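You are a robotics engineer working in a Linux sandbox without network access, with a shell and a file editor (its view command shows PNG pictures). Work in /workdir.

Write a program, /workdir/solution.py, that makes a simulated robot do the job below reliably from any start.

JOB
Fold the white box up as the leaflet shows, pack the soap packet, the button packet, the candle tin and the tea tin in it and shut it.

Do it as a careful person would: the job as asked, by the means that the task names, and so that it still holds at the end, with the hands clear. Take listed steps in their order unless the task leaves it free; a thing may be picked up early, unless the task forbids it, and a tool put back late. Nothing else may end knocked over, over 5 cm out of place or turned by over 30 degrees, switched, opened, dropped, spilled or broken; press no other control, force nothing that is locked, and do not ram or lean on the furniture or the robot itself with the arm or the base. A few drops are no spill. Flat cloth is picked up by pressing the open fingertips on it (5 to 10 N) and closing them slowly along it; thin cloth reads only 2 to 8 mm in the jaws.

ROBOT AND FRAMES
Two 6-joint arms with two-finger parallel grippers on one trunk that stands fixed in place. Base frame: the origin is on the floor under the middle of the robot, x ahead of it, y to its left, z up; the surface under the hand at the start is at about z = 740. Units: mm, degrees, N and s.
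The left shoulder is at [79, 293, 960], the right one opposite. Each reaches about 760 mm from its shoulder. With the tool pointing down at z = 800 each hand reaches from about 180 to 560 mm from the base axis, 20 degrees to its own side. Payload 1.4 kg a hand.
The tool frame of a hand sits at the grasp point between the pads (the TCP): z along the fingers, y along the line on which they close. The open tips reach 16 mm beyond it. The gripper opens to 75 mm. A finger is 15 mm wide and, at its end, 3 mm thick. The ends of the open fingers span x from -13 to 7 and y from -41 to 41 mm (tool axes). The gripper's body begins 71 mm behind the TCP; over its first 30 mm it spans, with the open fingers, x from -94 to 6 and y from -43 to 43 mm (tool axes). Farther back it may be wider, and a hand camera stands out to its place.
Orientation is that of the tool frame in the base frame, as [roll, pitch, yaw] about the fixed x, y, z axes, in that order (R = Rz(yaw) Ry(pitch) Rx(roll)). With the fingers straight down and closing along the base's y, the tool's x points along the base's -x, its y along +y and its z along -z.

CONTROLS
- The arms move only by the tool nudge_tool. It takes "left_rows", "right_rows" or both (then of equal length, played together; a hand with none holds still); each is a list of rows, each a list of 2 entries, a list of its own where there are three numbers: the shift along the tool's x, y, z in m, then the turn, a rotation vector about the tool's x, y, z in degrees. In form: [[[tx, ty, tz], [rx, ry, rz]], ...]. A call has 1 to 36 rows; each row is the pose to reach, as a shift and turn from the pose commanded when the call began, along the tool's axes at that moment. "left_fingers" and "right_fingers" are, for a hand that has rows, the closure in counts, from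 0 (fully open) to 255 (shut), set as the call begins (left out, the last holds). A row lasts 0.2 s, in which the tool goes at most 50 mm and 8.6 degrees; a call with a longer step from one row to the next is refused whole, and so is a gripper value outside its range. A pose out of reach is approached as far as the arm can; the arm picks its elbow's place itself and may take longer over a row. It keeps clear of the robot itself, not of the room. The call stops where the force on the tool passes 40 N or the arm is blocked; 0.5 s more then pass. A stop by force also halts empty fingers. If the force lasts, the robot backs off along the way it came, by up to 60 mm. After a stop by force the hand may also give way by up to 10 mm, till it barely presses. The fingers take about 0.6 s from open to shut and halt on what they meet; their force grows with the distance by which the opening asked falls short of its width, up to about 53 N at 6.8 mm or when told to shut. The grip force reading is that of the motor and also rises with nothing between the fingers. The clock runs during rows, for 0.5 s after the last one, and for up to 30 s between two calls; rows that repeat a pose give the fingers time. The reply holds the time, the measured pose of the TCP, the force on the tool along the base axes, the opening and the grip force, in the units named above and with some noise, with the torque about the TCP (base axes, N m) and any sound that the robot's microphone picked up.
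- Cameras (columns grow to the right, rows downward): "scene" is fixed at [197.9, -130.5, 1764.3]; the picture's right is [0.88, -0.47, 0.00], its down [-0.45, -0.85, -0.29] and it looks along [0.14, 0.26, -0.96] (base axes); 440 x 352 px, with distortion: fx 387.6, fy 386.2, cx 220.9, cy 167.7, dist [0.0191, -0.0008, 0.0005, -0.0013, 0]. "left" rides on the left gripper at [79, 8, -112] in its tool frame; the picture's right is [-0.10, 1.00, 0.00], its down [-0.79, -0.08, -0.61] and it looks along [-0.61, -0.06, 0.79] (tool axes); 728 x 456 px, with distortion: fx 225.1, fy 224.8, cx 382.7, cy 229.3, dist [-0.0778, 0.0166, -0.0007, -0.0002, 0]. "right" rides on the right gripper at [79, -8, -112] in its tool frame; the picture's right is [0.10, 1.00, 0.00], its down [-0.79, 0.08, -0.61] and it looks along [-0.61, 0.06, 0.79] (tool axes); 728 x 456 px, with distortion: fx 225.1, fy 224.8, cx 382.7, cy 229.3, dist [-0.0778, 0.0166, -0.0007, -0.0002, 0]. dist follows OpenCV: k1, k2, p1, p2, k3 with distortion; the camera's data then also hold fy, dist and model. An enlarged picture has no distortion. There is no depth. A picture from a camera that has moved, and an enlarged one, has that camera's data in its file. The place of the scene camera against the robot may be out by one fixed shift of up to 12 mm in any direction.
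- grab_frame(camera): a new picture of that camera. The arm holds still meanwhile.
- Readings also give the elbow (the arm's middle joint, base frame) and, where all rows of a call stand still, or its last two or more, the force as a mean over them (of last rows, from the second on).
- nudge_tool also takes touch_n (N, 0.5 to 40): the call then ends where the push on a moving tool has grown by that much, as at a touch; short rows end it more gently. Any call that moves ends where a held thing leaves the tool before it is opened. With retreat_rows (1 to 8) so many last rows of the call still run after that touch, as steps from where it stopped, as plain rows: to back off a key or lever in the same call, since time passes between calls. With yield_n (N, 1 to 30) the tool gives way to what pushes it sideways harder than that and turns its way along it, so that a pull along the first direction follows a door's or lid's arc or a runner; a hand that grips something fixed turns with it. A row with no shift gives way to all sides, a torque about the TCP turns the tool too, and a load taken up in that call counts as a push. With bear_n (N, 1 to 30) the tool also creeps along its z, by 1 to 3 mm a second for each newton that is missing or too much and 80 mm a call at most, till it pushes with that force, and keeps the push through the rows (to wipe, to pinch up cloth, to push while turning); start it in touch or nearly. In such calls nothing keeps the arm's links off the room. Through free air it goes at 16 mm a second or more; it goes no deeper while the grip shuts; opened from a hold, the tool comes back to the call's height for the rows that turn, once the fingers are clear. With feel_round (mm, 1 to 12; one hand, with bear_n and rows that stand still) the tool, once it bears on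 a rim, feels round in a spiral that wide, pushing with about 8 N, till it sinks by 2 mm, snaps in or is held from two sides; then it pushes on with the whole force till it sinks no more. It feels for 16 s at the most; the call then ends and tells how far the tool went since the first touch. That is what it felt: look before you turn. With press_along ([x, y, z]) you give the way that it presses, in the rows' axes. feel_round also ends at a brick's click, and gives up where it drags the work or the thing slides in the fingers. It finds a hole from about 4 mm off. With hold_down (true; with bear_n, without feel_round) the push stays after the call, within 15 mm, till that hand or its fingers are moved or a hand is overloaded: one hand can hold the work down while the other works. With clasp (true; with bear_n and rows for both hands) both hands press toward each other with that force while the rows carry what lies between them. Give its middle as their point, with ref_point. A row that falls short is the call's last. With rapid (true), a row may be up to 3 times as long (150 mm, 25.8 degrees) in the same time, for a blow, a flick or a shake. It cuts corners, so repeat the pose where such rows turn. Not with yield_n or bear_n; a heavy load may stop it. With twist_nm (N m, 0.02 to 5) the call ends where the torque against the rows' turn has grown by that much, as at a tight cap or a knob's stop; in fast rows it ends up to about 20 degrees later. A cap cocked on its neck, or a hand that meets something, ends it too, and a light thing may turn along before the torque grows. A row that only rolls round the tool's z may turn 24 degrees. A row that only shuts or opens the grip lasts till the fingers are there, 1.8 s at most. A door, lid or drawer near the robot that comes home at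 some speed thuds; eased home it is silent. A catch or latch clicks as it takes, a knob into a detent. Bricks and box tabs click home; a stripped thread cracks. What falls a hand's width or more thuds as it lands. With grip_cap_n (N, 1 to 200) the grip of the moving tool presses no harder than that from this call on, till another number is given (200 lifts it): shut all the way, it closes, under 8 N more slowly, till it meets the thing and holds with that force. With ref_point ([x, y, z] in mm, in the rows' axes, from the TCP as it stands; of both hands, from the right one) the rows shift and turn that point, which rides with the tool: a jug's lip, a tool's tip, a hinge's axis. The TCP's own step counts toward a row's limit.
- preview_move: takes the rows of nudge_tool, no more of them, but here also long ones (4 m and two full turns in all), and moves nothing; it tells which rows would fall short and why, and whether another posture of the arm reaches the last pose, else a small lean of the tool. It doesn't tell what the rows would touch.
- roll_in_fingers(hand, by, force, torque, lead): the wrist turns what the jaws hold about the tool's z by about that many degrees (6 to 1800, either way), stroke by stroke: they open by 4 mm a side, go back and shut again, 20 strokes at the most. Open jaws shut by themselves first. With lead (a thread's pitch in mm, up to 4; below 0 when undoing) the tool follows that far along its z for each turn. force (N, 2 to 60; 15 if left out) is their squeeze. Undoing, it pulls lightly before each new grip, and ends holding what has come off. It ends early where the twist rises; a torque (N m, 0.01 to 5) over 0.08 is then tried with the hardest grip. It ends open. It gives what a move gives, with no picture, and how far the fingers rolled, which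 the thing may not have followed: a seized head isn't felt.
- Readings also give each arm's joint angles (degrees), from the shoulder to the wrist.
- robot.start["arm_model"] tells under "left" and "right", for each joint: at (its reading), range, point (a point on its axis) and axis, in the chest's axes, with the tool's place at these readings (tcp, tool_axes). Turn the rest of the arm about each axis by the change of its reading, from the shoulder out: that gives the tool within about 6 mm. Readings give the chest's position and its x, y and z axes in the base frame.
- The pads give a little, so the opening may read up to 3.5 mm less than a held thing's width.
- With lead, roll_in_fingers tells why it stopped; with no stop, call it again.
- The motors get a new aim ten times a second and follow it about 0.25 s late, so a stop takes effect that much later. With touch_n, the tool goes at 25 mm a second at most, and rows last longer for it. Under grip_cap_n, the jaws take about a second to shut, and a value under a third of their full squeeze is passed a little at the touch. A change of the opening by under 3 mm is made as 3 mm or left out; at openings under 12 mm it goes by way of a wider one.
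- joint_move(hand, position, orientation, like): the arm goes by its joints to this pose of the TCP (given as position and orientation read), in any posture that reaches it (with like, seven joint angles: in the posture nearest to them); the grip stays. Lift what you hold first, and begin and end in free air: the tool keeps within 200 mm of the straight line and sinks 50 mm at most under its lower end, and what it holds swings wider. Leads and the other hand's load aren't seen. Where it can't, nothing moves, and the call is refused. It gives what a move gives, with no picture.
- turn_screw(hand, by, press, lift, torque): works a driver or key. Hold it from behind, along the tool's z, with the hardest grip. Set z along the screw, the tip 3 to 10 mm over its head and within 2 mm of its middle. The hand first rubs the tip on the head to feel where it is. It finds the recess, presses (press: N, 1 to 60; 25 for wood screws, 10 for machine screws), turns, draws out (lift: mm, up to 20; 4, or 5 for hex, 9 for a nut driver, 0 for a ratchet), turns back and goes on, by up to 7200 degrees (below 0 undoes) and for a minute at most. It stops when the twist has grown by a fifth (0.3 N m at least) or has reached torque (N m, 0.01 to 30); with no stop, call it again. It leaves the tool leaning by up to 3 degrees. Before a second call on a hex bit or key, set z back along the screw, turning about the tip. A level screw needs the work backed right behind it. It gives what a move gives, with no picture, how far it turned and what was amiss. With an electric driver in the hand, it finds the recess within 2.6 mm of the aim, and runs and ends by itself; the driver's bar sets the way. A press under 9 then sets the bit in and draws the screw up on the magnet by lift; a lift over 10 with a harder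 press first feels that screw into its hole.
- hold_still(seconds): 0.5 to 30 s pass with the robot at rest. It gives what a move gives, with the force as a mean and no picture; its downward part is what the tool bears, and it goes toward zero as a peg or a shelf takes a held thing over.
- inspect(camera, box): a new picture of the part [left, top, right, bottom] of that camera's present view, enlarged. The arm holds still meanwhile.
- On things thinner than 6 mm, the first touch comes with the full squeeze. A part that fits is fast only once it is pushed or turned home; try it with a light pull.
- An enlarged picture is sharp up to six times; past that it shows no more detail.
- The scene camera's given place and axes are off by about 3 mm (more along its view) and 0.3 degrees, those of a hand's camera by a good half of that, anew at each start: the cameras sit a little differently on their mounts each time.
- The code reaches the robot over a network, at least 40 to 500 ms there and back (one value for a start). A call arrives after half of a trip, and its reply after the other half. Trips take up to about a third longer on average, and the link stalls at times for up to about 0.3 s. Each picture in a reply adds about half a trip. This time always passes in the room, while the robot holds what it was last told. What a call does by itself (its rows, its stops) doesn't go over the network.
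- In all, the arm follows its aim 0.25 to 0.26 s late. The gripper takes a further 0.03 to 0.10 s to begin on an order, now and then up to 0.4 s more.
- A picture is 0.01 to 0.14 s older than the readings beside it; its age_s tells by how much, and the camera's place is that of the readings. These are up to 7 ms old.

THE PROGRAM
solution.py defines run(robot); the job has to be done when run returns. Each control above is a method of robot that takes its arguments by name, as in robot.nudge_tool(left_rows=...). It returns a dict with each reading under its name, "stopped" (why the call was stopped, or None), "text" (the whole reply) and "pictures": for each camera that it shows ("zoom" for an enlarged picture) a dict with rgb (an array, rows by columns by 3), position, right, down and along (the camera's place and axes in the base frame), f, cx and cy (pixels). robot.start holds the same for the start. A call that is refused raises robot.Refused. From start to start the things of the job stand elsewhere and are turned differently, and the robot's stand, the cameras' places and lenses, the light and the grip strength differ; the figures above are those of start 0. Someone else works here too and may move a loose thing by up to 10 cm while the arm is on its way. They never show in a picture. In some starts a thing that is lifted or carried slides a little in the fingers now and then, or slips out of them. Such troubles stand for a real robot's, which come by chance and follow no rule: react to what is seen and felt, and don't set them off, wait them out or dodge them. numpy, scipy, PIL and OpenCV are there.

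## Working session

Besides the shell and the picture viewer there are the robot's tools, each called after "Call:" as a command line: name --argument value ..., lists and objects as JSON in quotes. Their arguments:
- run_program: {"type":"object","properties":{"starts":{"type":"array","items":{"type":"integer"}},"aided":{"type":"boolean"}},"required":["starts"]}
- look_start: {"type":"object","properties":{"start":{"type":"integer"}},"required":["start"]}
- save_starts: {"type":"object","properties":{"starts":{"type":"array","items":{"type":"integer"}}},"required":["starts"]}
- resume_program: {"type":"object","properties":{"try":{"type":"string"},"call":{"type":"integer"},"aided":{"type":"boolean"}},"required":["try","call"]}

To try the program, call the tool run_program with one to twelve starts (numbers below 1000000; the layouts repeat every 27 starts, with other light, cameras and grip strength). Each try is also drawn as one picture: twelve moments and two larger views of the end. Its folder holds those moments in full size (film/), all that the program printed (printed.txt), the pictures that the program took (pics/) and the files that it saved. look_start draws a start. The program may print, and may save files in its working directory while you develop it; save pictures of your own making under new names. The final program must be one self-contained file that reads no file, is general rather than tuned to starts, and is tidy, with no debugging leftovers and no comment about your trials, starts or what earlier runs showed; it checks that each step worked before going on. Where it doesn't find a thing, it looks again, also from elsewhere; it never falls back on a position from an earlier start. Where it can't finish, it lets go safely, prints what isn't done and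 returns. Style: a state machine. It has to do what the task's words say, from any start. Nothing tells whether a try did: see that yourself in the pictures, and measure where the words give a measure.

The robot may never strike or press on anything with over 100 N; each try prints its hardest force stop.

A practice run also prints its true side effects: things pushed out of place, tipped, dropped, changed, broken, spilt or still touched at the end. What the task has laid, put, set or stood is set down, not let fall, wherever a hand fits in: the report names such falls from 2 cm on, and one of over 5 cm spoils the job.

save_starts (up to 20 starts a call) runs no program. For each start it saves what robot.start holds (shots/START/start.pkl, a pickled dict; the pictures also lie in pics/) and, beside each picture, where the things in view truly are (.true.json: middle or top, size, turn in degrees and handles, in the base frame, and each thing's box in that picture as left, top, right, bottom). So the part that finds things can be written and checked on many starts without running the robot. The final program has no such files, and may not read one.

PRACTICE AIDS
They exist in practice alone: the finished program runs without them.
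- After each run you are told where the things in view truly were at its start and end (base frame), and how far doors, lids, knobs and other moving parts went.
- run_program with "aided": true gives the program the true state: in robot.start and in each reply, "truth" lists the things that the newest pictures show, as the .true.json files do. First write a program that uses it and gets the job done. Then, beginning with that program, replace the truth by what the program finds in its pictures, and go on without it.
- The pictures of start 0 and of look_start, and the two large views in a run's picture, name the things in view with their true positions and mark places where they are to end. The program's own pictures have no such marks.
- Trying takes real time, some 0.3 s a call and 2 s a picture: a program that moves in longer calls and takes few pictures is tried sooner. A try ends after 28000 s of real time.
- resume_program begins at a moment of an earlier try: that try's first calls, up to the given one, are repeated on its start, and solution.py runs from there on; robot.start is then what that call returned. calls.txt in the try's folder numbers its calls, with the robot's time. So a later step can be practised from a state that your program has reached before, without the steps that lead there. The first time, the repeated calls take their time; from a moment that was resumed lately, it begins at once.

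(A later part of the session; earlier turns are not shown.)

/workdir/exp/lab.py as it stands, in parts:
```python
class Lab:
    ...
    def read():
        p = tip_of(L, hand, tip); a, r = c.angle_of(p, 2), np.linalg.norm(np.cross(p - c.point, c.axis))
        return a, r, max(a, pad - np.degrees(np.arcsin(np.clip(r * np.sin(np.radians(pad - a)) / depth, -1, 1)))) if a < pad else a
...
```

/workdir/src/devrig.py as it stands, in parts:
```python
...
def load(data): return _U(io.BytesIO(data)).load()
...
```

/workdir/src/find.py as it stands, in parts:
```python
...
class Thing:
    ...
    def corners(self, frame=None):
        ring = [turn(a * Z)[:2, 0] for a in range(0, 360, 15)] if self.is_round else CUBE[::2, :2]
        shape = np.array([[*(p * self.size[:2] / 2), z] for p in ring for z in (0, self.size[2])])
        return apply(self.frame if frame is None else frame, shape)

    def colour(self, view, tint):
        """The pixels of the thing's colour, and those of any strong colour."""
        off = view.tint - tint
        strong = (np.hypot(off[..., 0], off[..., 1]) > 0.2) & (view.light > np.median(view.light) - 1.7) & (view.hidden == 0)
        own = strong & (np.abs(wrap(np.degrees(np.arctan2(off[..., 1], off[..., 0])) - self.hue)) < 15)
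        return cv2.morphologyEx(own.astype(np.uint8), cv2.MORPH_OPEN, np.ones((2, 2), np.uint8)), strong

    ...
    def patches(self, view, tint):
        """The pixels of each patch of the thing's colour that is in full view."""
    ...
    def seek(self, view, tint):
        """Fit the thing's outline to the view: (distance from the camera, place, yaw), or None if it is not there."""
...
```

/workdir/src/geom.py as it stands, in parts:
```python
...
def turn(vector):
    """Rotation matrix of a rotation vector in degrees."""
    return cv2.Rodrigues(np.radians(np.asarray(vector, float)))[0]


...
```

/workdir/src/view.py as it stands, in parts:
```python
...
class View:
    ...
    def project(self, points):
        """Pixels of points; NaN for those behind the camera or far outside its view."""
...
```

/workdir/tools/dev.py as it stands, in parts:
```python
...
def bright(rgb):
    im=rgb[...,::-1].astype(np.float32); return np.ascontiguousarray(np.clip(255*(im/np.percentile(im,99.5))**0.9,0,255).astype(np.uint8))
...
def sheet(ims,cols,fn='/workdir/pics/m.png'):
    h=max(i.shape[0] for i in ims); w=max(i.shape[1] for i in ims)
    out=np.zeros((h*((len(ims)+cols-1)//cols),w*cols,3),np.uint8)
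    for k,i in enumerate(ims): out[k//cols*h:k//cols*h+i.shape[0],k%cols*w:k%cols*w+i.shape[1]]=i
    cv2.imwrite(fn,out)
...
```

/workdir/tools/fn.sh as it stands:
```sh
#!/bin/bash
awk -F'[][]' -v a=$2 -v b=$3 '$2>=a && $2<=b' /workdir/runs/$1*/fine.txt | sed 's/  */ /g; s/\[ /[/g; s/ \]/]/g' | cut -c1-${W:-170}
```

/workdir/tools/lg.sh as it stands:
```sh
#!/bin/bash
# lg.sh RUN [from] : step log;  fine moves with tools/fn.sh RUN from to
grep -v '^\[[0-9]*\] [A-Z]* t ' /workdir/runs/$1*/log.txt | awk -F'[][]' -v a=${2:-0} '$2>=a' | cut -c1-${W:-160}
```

```bash
cd /workdir && tools/lg.sh 062_start41 900 | cut -c1-140 | head -12; ls runs/062_start41/seek_* | tail -4; tools/lg.sh 062_start34 30 | head -22 | cut -c1-130; ls runs/062_start34/seek_* | sort -t_ -k3 -n | head -12 | tr '\n' ' '
```

```text
[903]   raise_lid   (339,-61,90) flap=57
[907]     look 0.54 (335,-65,90) err(-4,-4,-0) back=36 lid=1/-1 flap=61/57 RW=92/86
[907]     lookF 0.54 (335,-65,90) err(-4,-4,-0) back=36 lid=1/-1 flap=61/57 RW=92/86
[911]     look 0.68 (335,-65,90) err(-4,-4,-0) back=33 lid=3/-1 RW=90/86
[915]     look 0.70 (334,-64,90) err(-5,-3,-0) RW=91/86
[920]   locate soap packet  (339,-61,90) lid=-1
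[925]   locate soap packet  (339,-61,90) 
[931]   pick soap packet left FAILED the soap packet is no longer under the hand (339,-61,90) 
[931] FAILURE the soap packet is no longer under the hand
[943]     look 0.68 (335,-65,90) err(-4,-4,-0) RW=91/86
[948]   locate soap packet  (339,-61,90) 
[953]   locate soap packet  (339,-61,90) 
runs/062_start41/seek_976.pkl
runs/062_start41/seek_981.pkl
runs/062_start41/seek_984.pkl
runs/062_start41/seek_987.pkl
[32]     look 0.96 (297,86,17) err(11,2,0) 
[37]   locate button packet  (286,84,17) 
[48]   pick button packet right  (286,84,17) 
[62]   put   (286,84,17) 
[66]     look 0.96 (296,86,17) err(10,2,0) 
[71]   locate tea tin  (286,84,17) 
[74]   pick tea tin right FAILED the tea tin is no longer under the hand (286,84,17) 
[74] FAILURE the tea tin is no longer under the hand
[86]     look 0.96 (296,86,17) err(10,2,0) 
[91]   locate tea tin  (286,84,17) 
[94]   pick tea tin right FAILED the tea tin is no longer under the hand (286,84,17) 
[94] FAILURE the tea tin is no longer under the hand
[106]     look 0.96 (296,86,17) err(10,2,0) 
[111]   locate tea tin  (286,84,17) 
[122]   pick tea tin right  (286,84,17) 
[136]   put   (286,84,17) 
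[140]     look 0.96 (297,86,17) err(11,2,0) 
[154]   drag   (309,9,2) 
[158]     look 0.93 (321,11,3) err(12,2,1) 
[176]   pry left left side  (309,11,2) LS=7
[180]     look 0.95 (321,12,3) err(12,1,1) LS=7/7
[218]     swing  137.3 (309,10,2) LBE=-2 LFE=-2 LS=135
runs/062_start34/seek_37.pkl runs/062_start34/seek_40.pkl runs/062_start34/seek_43.pkl runs/062_start34/seek_71.pkl runs/062_start34/seek_74.pkl runs/062_start34/seek_91.pkl runs/062_start34/seek_94.pkl runs/062_start34/seek_111.pkl runs/062_start34/seek_114.pkl runs/062_start34/seek_117.pkl runs/062_start34/seek_942.pkl runs/062_start34/seek_947.pkl 
```

```bash
cd /workdir && cat > tools/t_seek.py <<'EOF'
# t_seek.py seek.pkl ... : what each thing's search gives, and the pictures
exec(open('/workdir/tools/dev.py').read())
ims=[]
for f in sys.argv[1:]:
    V,things,tints,T=load(open(f,'rb').read()); v=V[0]; T={t['name']:t for t in T or []}
    im=bright(v.rgb); cs,_=cv2.findContours(v.hidden,cv2.RETR_LIST,cv2.CHAIN_APPROX_NONE); cv2.drawContours(im,cs,-1,(0,200,200),1)
    for t in things:
        if t.name in T and not t.packed:
            r=t.seek(v,tints[v.hand]); print(f[-18:],t.name,'was',t.place,'now',r and (round(r[0]),r[1],round(r[2])),'true',T[t.name]['centre'],T[t.name]['yaw'])
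            if t.place is not None:
                px=v.project(t.corners())
                if np.isfinite(px).all(): cv2.polylines(im,[cv2.convexHull(px.round().astype(np.int32))],True,(0,0,255),1)
    ims.append(im[100:,180:580])
sheet(ims,3)
EOF
python3 tools/t_seek.py runs/062_start41/seek_{925,928,931}.pkl runs/062_start34/seek_{71,74,94}.pkl | grep "41.*soap\|34.*tea"
```

```text
art41/seek_925.pkl soap packet was [580.8 282.1 740. ] now (248, array([581.5, 283.3, 740. ]), 163) true [585.0, 285.0, 749.0] -16.0
art41/seek_928.pkl soap packet was [581.5 283.3 740. ] now (149, array([579.8, 282.9, 740. ]), -16) true [585.0, 285.0, 749.0] -16.0
art41/seek_931.pkl soap packet was [579.8 282.9 740. ] now None true [585.0, 285.0, 749.0] -16.0
tart34/seek_71.pkl tea tin was [ 385.  -111.7  740. ] now (250, array([ 386.5, -111.2,  740. ]), -4) true [372.0, -114.0, 750.0] 105.0
tart34/seek_74.pkl tea tin was [ 386.5 -111.2  740. ] now None true [372.0, -114.0, 750.0] 105.0
tart34/seek_94.pkl tea tin was [ 386.5 -111.5  740. ] now None true [372.0, -114.0, 750.0] 105.0
```

View /workdir/pics/m.png

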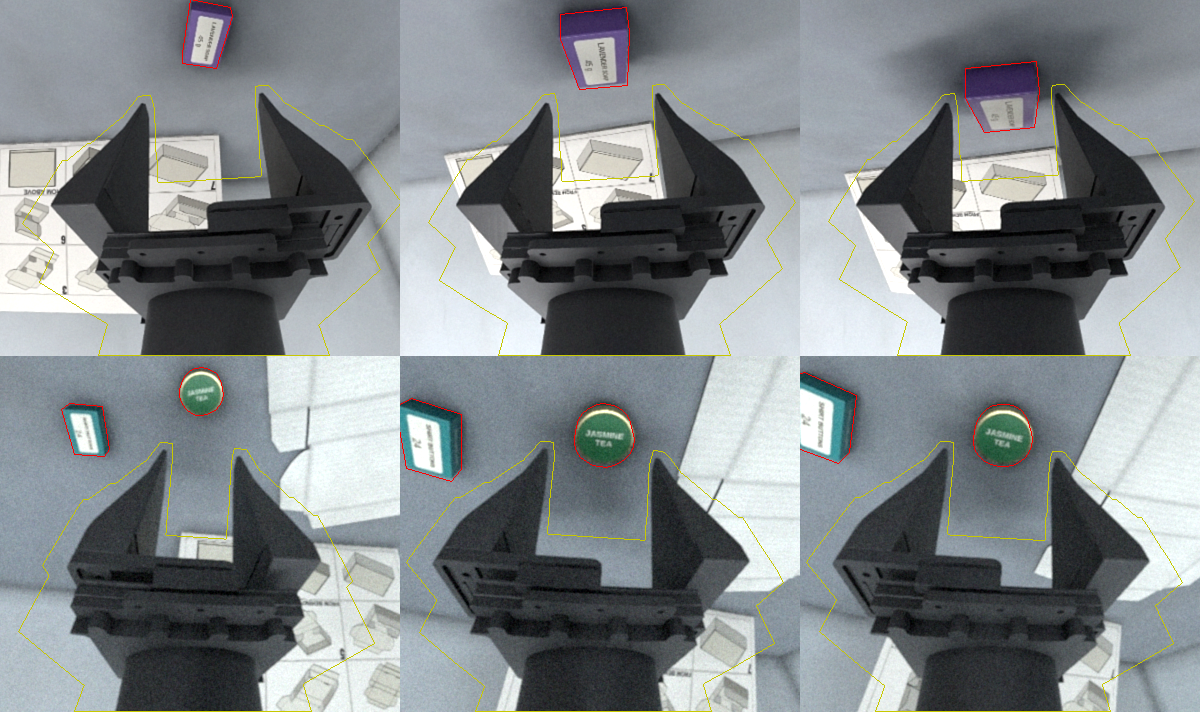

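```bash
cd /workdir && cat > tools/t_seek2.py <<'EOF'
exec(open('/workdir/tools/dev.py').read())
ims=[]
for f,name in [a.split(':') for a in sys.argv[1:]]:
    V,things,tints,T=load(open(f,'rb').read()); v=V[0]; t=[t for t in things if t.name.startswith(name)][0]
    own,strong=t.colour(v,tints[v.hand]); px=v.project(t.corners()); c=px.mean(0).astype(int)
    ways = np.array([turn(a * Z)[:2, 0] for a in range(0, 360, 12)]).T
    for p in t.patches(v,tints[v.hand]):
        if np.linalg.norm(p.mean(0)-c)<30: print(len(p),((px@ways).max(0)-np.sort(p@ways,axis=0)[-2]-1.2).round())
    im=bright(v.rgb); m=np.dstack([own*255,strong*255,v.hidden*100]).astype(np.uint8)
    ims+=[cv2.resize(x[c[1]-50:c[1]+50,c[0]-50:c[0]+50],None,fx=2.5,fy=2.5,interpolation=0) for x in (im,m)]
sheet(ims,4)
EOF
python3 tools/t_seek2.py runs/062_start41/seek_931.pkl:soap runs/062_start34/seek_74.pkl:tea
```

```text
2810 [ 1.  2.  3.  3.  2.  2.  1. -0.  8.  9.  8.  6.  2. -2. -2. -3. -2. -1. -0.  0.  1.  1. -0.  1.  2.  3.  3.  3.  2.  1.]
2404 [-2. -1.  0.  1.  1.  2.  2.  3.  3.  2.  2.  2.  1.  1.  0. -0. -2. -0.  2.  3.  4.  6.  7.  6.  5.  3.  1. -0. -2. -2.]
144 [15. 22. 28. 35. 41. 46. 51. 54. 54. 51. 47. 42. 36. 30. 24. 17. 11.  7.  4.  1. -1. -2. -2. -2. -2. -1.  1.  4.  6.  9.]
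```

View /workdir/pics/m.png

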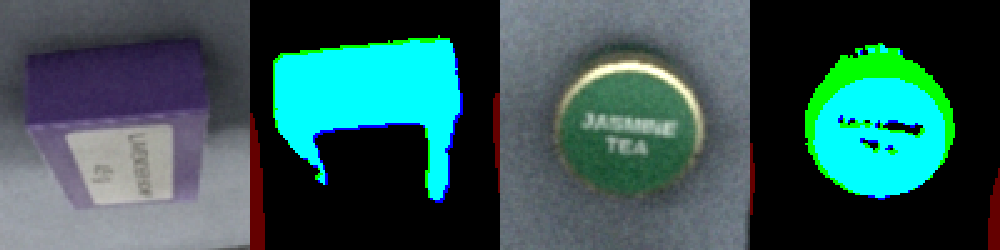

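```bash
cd /workdir; ls; wc -l src/*.py
```

```text
exp
old
pics
runs
shots
solution.py
src
start0
tools
   213 src/arm.py
    48 src/base0.py
    41 src/devrig.py
    86 src/devrun.py
   154 src/find.py
   456 src/fold.py
   113 src/geom.py
   275 src/job.py
   153 src/model.py
   237 src/scene.py
   172 src/track.py
   157 src/view.py
  2105 total
```

```bash
cd /workdir; cat src/find.py
```

```text
# ---------------------------------------------------------------- finding things

CELL = 5.0
MAP_X, MAP_Y = np.arange(90.0, 800.0, CELL), np.arange(-620.0, 621.0, CELL)
MAP = np.stack(np.broadcast_arrays(MAP_X[:, None], MAP_Y, TABLE), -1)
MIDDLE = (np.abs(MAP[..., 0] - 420) < 150) & (np.abs(MAP[..., 1]) < 450)


def cell_of(p):
    return tuple(np.clip(np.round((np.asarray(p)[:2] - MAP[0, 0, :2]) / CELL).astype(int), 0, np.array(MAP.shape[:2]) - 1))


def paint(cells, points):
    """Mark the cells within the hull of some points."""
    corners = np.round((np.asarray(points)[:, :2] - MAP[0, 0, :2]) / CELL)[:, ::-1].astype(np.int32)
    return cv2.fillConvexPoly(cells, cv2.convexHull(corners), 1)


def footprint(box, cells=None):
    """The cells under the box."""
    cells = np.zeros(MAP.shape[:2], np.uint8) if cells is None else cells
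    for name, frame in box.frames().items():
        paint(cells, apply(frame, np.c_[OUTLINES[name], np.zeros(len(OUTLINES[name]))]))
    return cells


def distance_to(cells):
    """For each cell, how far (mm) the nearest marked one is."""
    return CELL * cv2.distanceTransform((cells == 0).astype(np.uint8), cv2.DIST_L2, 5)


def from_above(view, image):
    """An image laid out on the map; NaN where the view does not show the cell."""
    return view.sample(view.masked(cv2.GaussianBlur(image, (0, 0), 1.5)), view.project(MAP))


def table_tint(view):
    return np.nanmedian(from_above(view, view.tint)[MIDDLE], axis=0)


def find_blank(views):
    """The flat blank as each of the views shows it, even if its camera is not quite where it is thought to be."""
    cards = []
    for view in views:
        warm = from_above(view, view.warm)
        cards.append(np.nan_to_num(np.clip((warm - np.nanmedian(warm[MIDDLE])) / 0.1, 0, 1) - 0.5).astype(np.float32))
    headings, origin = np.arange(0, 360, 3), (70, 124)
    scores, cells = np.zeros((len(views), len(headings))), {}
    for k, heading in enumerate(headings):
        inside = footprint(Box(pose(MAP[origin], turn(heading * Z))))
        around = (distance_to(inside) < 28) & (inside == 0)
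        shape = (inside / inside.sum() - around / around.sum()).astype(np.float32)[origin[0] - 68:origin[0] + 69,
                                                                                   origin[1] - 68:origin[1] + 69]
        for i, card in enumerate(cards):
            match = cv2.filter2D(card, -1, shape, borderType=cv2.BORDER_CONSTANT)
            scores[i, k], cells[i, k] = match.max(), np.unravel_index(match.argmax(), match.shape)
    near = np.abs(wrap(headings - headings[scores.sum(0).argmax()])) < 10
    return [Box(pose(MAP[cells[i, k]], turn(headings[k] * Z))) for i, k in enumerate((scores * near).argmax(1))]


class Table:
    """The table's front edge, the foot of what stands behind the box, and the cells where other things lie."""

    def __init__(self, views, tints, blank, things):
        loose = footprint(blank)
        for thing in things:
            paint(loose, thing.corners())
        apart = distance_to(loose) > 22
        off, steps, weight = np.zeros(MAP.shape[:2] + (2,)), np.zeros(MAP.shape[:2]), np.full(MAP.shape[:2], 1e-9)
        for view in views:
            tint, light = from_above(view, view.tint) - tints[view.hand], from_above(view, view.light)
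            step = np.abs(np.roll(light, 2, 0) - np.roll(light, -2, 0))
            steepness = (view.eye[2] - TABLE) / np.linalg.norm(MAP - view.eye, axis=-1)
            sure = np.isfinite(step) * np.clip(steepness - 0.3, 0, 1) ** 3
            off += sure[..., None] * np.nan_to_num(tint)
            steps += sure * np.nan_to_num(np.minimum(step / 0.12, 1))
            weight += sure
        off, self.seen = cv2.GaussianBlur(off / weight[..., None], (0, 0), 0.8), weight > 1e-4
        middle = self.seen & apart & (np.abs(MAP_Y) < 380)
        edge = (steps / weight * middle).sum(1) / np.maximum(middle.sum(1), 50)
        white = (middle & (off[..., 0] - off[..., 1] > 0.07) & (np.linalg.norm(off, axis=-1) < 0.3)).sum(1) > 10
        self.back = min(MAP_X[white & (MAP_X > 540)], default=MAP_X[-1])
        self.front = max(MAP_X[(edge > 0.6) & (MAP_X < self.back - 465)], default=MAP_X[0]) - 8
        self.taken = self.seen & apart & (np.linalg.norm(off, axis=-1) > 0.15) & (MAP[..., 0] > self.front)


class Thing:
    """One of the things to pack, and where it was last seen."""

    def __init__(self, name, hue, size, is_round):
        self.name, self.hue, self.size, self.is_round = name, hue, np.array(size, float), is_round
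        self.place, self.yaw, self.packed = None, 0.0, False

    @property
    def frame(self):
        return pose(self.place, turn(self.yaw * Z))

    def corners(self, frame=None):
        ring = [turn(a * Z)[:2, 0] for a in range(0, 360, 15)] if self.is_round else CUBE[::2, :2]
        shape = np.array([[*(p * self.size[:2] / 2), z] for p in ring for z in (0, self.size[2])])
        return apply(self.frame if frame is None else frame, shape)

    def colour(self, view, tint):
        """The pixels of the thing's colour, and those of any strong colour."""
        off = view.tint - tint
        strong = (np.hypot(off[..., 0], off[..., 1]) > 0.2) & (view.light > np.median(view.light) - 1.7) & (view.hidden == 0)
        own = strong & (np.abs(wrap(np.degrees(np.arctan2(off[..., 1], off[..., 0])) - self.hue)) < 15)
        return cv2.morphologyEx(own.astype(np.uint8), cv2.MORPH_OPEN, np.ones((2, 2), np.uint8)), strong

    def shows_within(self, view, tint, points):
        """How many pixels within the hull of some points have the thing's colour."""
        pixels, hull = view.project(points), np.zeros(view.hidden.shape, np.uint8)
        if np.isfinite(pixels).all():
            cv2.fillConvexPoly(hull, cv2.convexHull(np.round(pixels).astype(np.int32)), 1)
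        return int((hull & self.colour(view, tint)[0]).sum())

    def patches(self, view, tint):
        """The pixels of each patch of the thing's colour that is in full view."""
        own, strong = self.colour(view, tint)
        _, labels, stats, _ = cv2.connectedComponentsWithStats(cv2.dilate(own, np.ones((9, 9), np.uint8)))
        border = cv2.dilate(np.pad(view.hidden[1:-1, 1:-1], 1, constant_values=1), np.ones((3, 3), np.uint8)) > 0
        for k in np.argsort(-stats[1:, cv2.CC_STAT_AREA])[:4] + 1:
            patch = (labels == k) & strong
            if patch.sum() > 50 and (patch & border).sum() < 4:
                yield np.argwhere(patch)[:, ::-1]

    def seek(self, view, tint):
        """Fit the thing's outline to the view: (distance from the camera, place, yaw), or None if it is not there."""
        ways = np.array([turn(a * Z)[:2, 0] for a in range(0, 360, 12)]).T

        def misfits(state):
            corners = view.project(self.corners(pose([*state[:2], TABLE], turn(state[2] * Z))))
            return np.nan_to_num((corners @ ways).max(0) - reach, nan=50)

        best = None
        for pixels in self.patches(view, tint):
            reach = np.sort(pixels @ ways, axis=0)[-2] + 1.2
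            guess = view.on_level(pixels.mean(0), TABLE + 0.6 * self.size[2])
            distance = np.linalg.norm(guess - view.eye)
            if distance > 650 or (guess - view.eye) @ view.place[:3, 2] < 0:
                continue
            for yaw in (0,) if self.is_round else (0, 60, 120):
                fit = least_squares(misfits, [*guess[:2], yaw], max_nfev=25)
                misfit = max(fit.fun.std(), 0.7 * abs(fit.fun.mean())) / (0.6 + 250 / distance)
                if misfit < 1 and (best is None or misfit < best[0]):
                    best = misfit, distance, np.array([*fit.x[:2], TABLE]), fit.x[2]
        return best and best[1:]


def things_to_pack():
    return [Thing('soap packet', 62, (62, 40, 19), False), Thing('button packet', 182, (56, 38, 18), False),
            Thing('candle tin', -9, (46, 46, 20), True), Thing('tea tin', 222, (44, 44, 20), True)]
```

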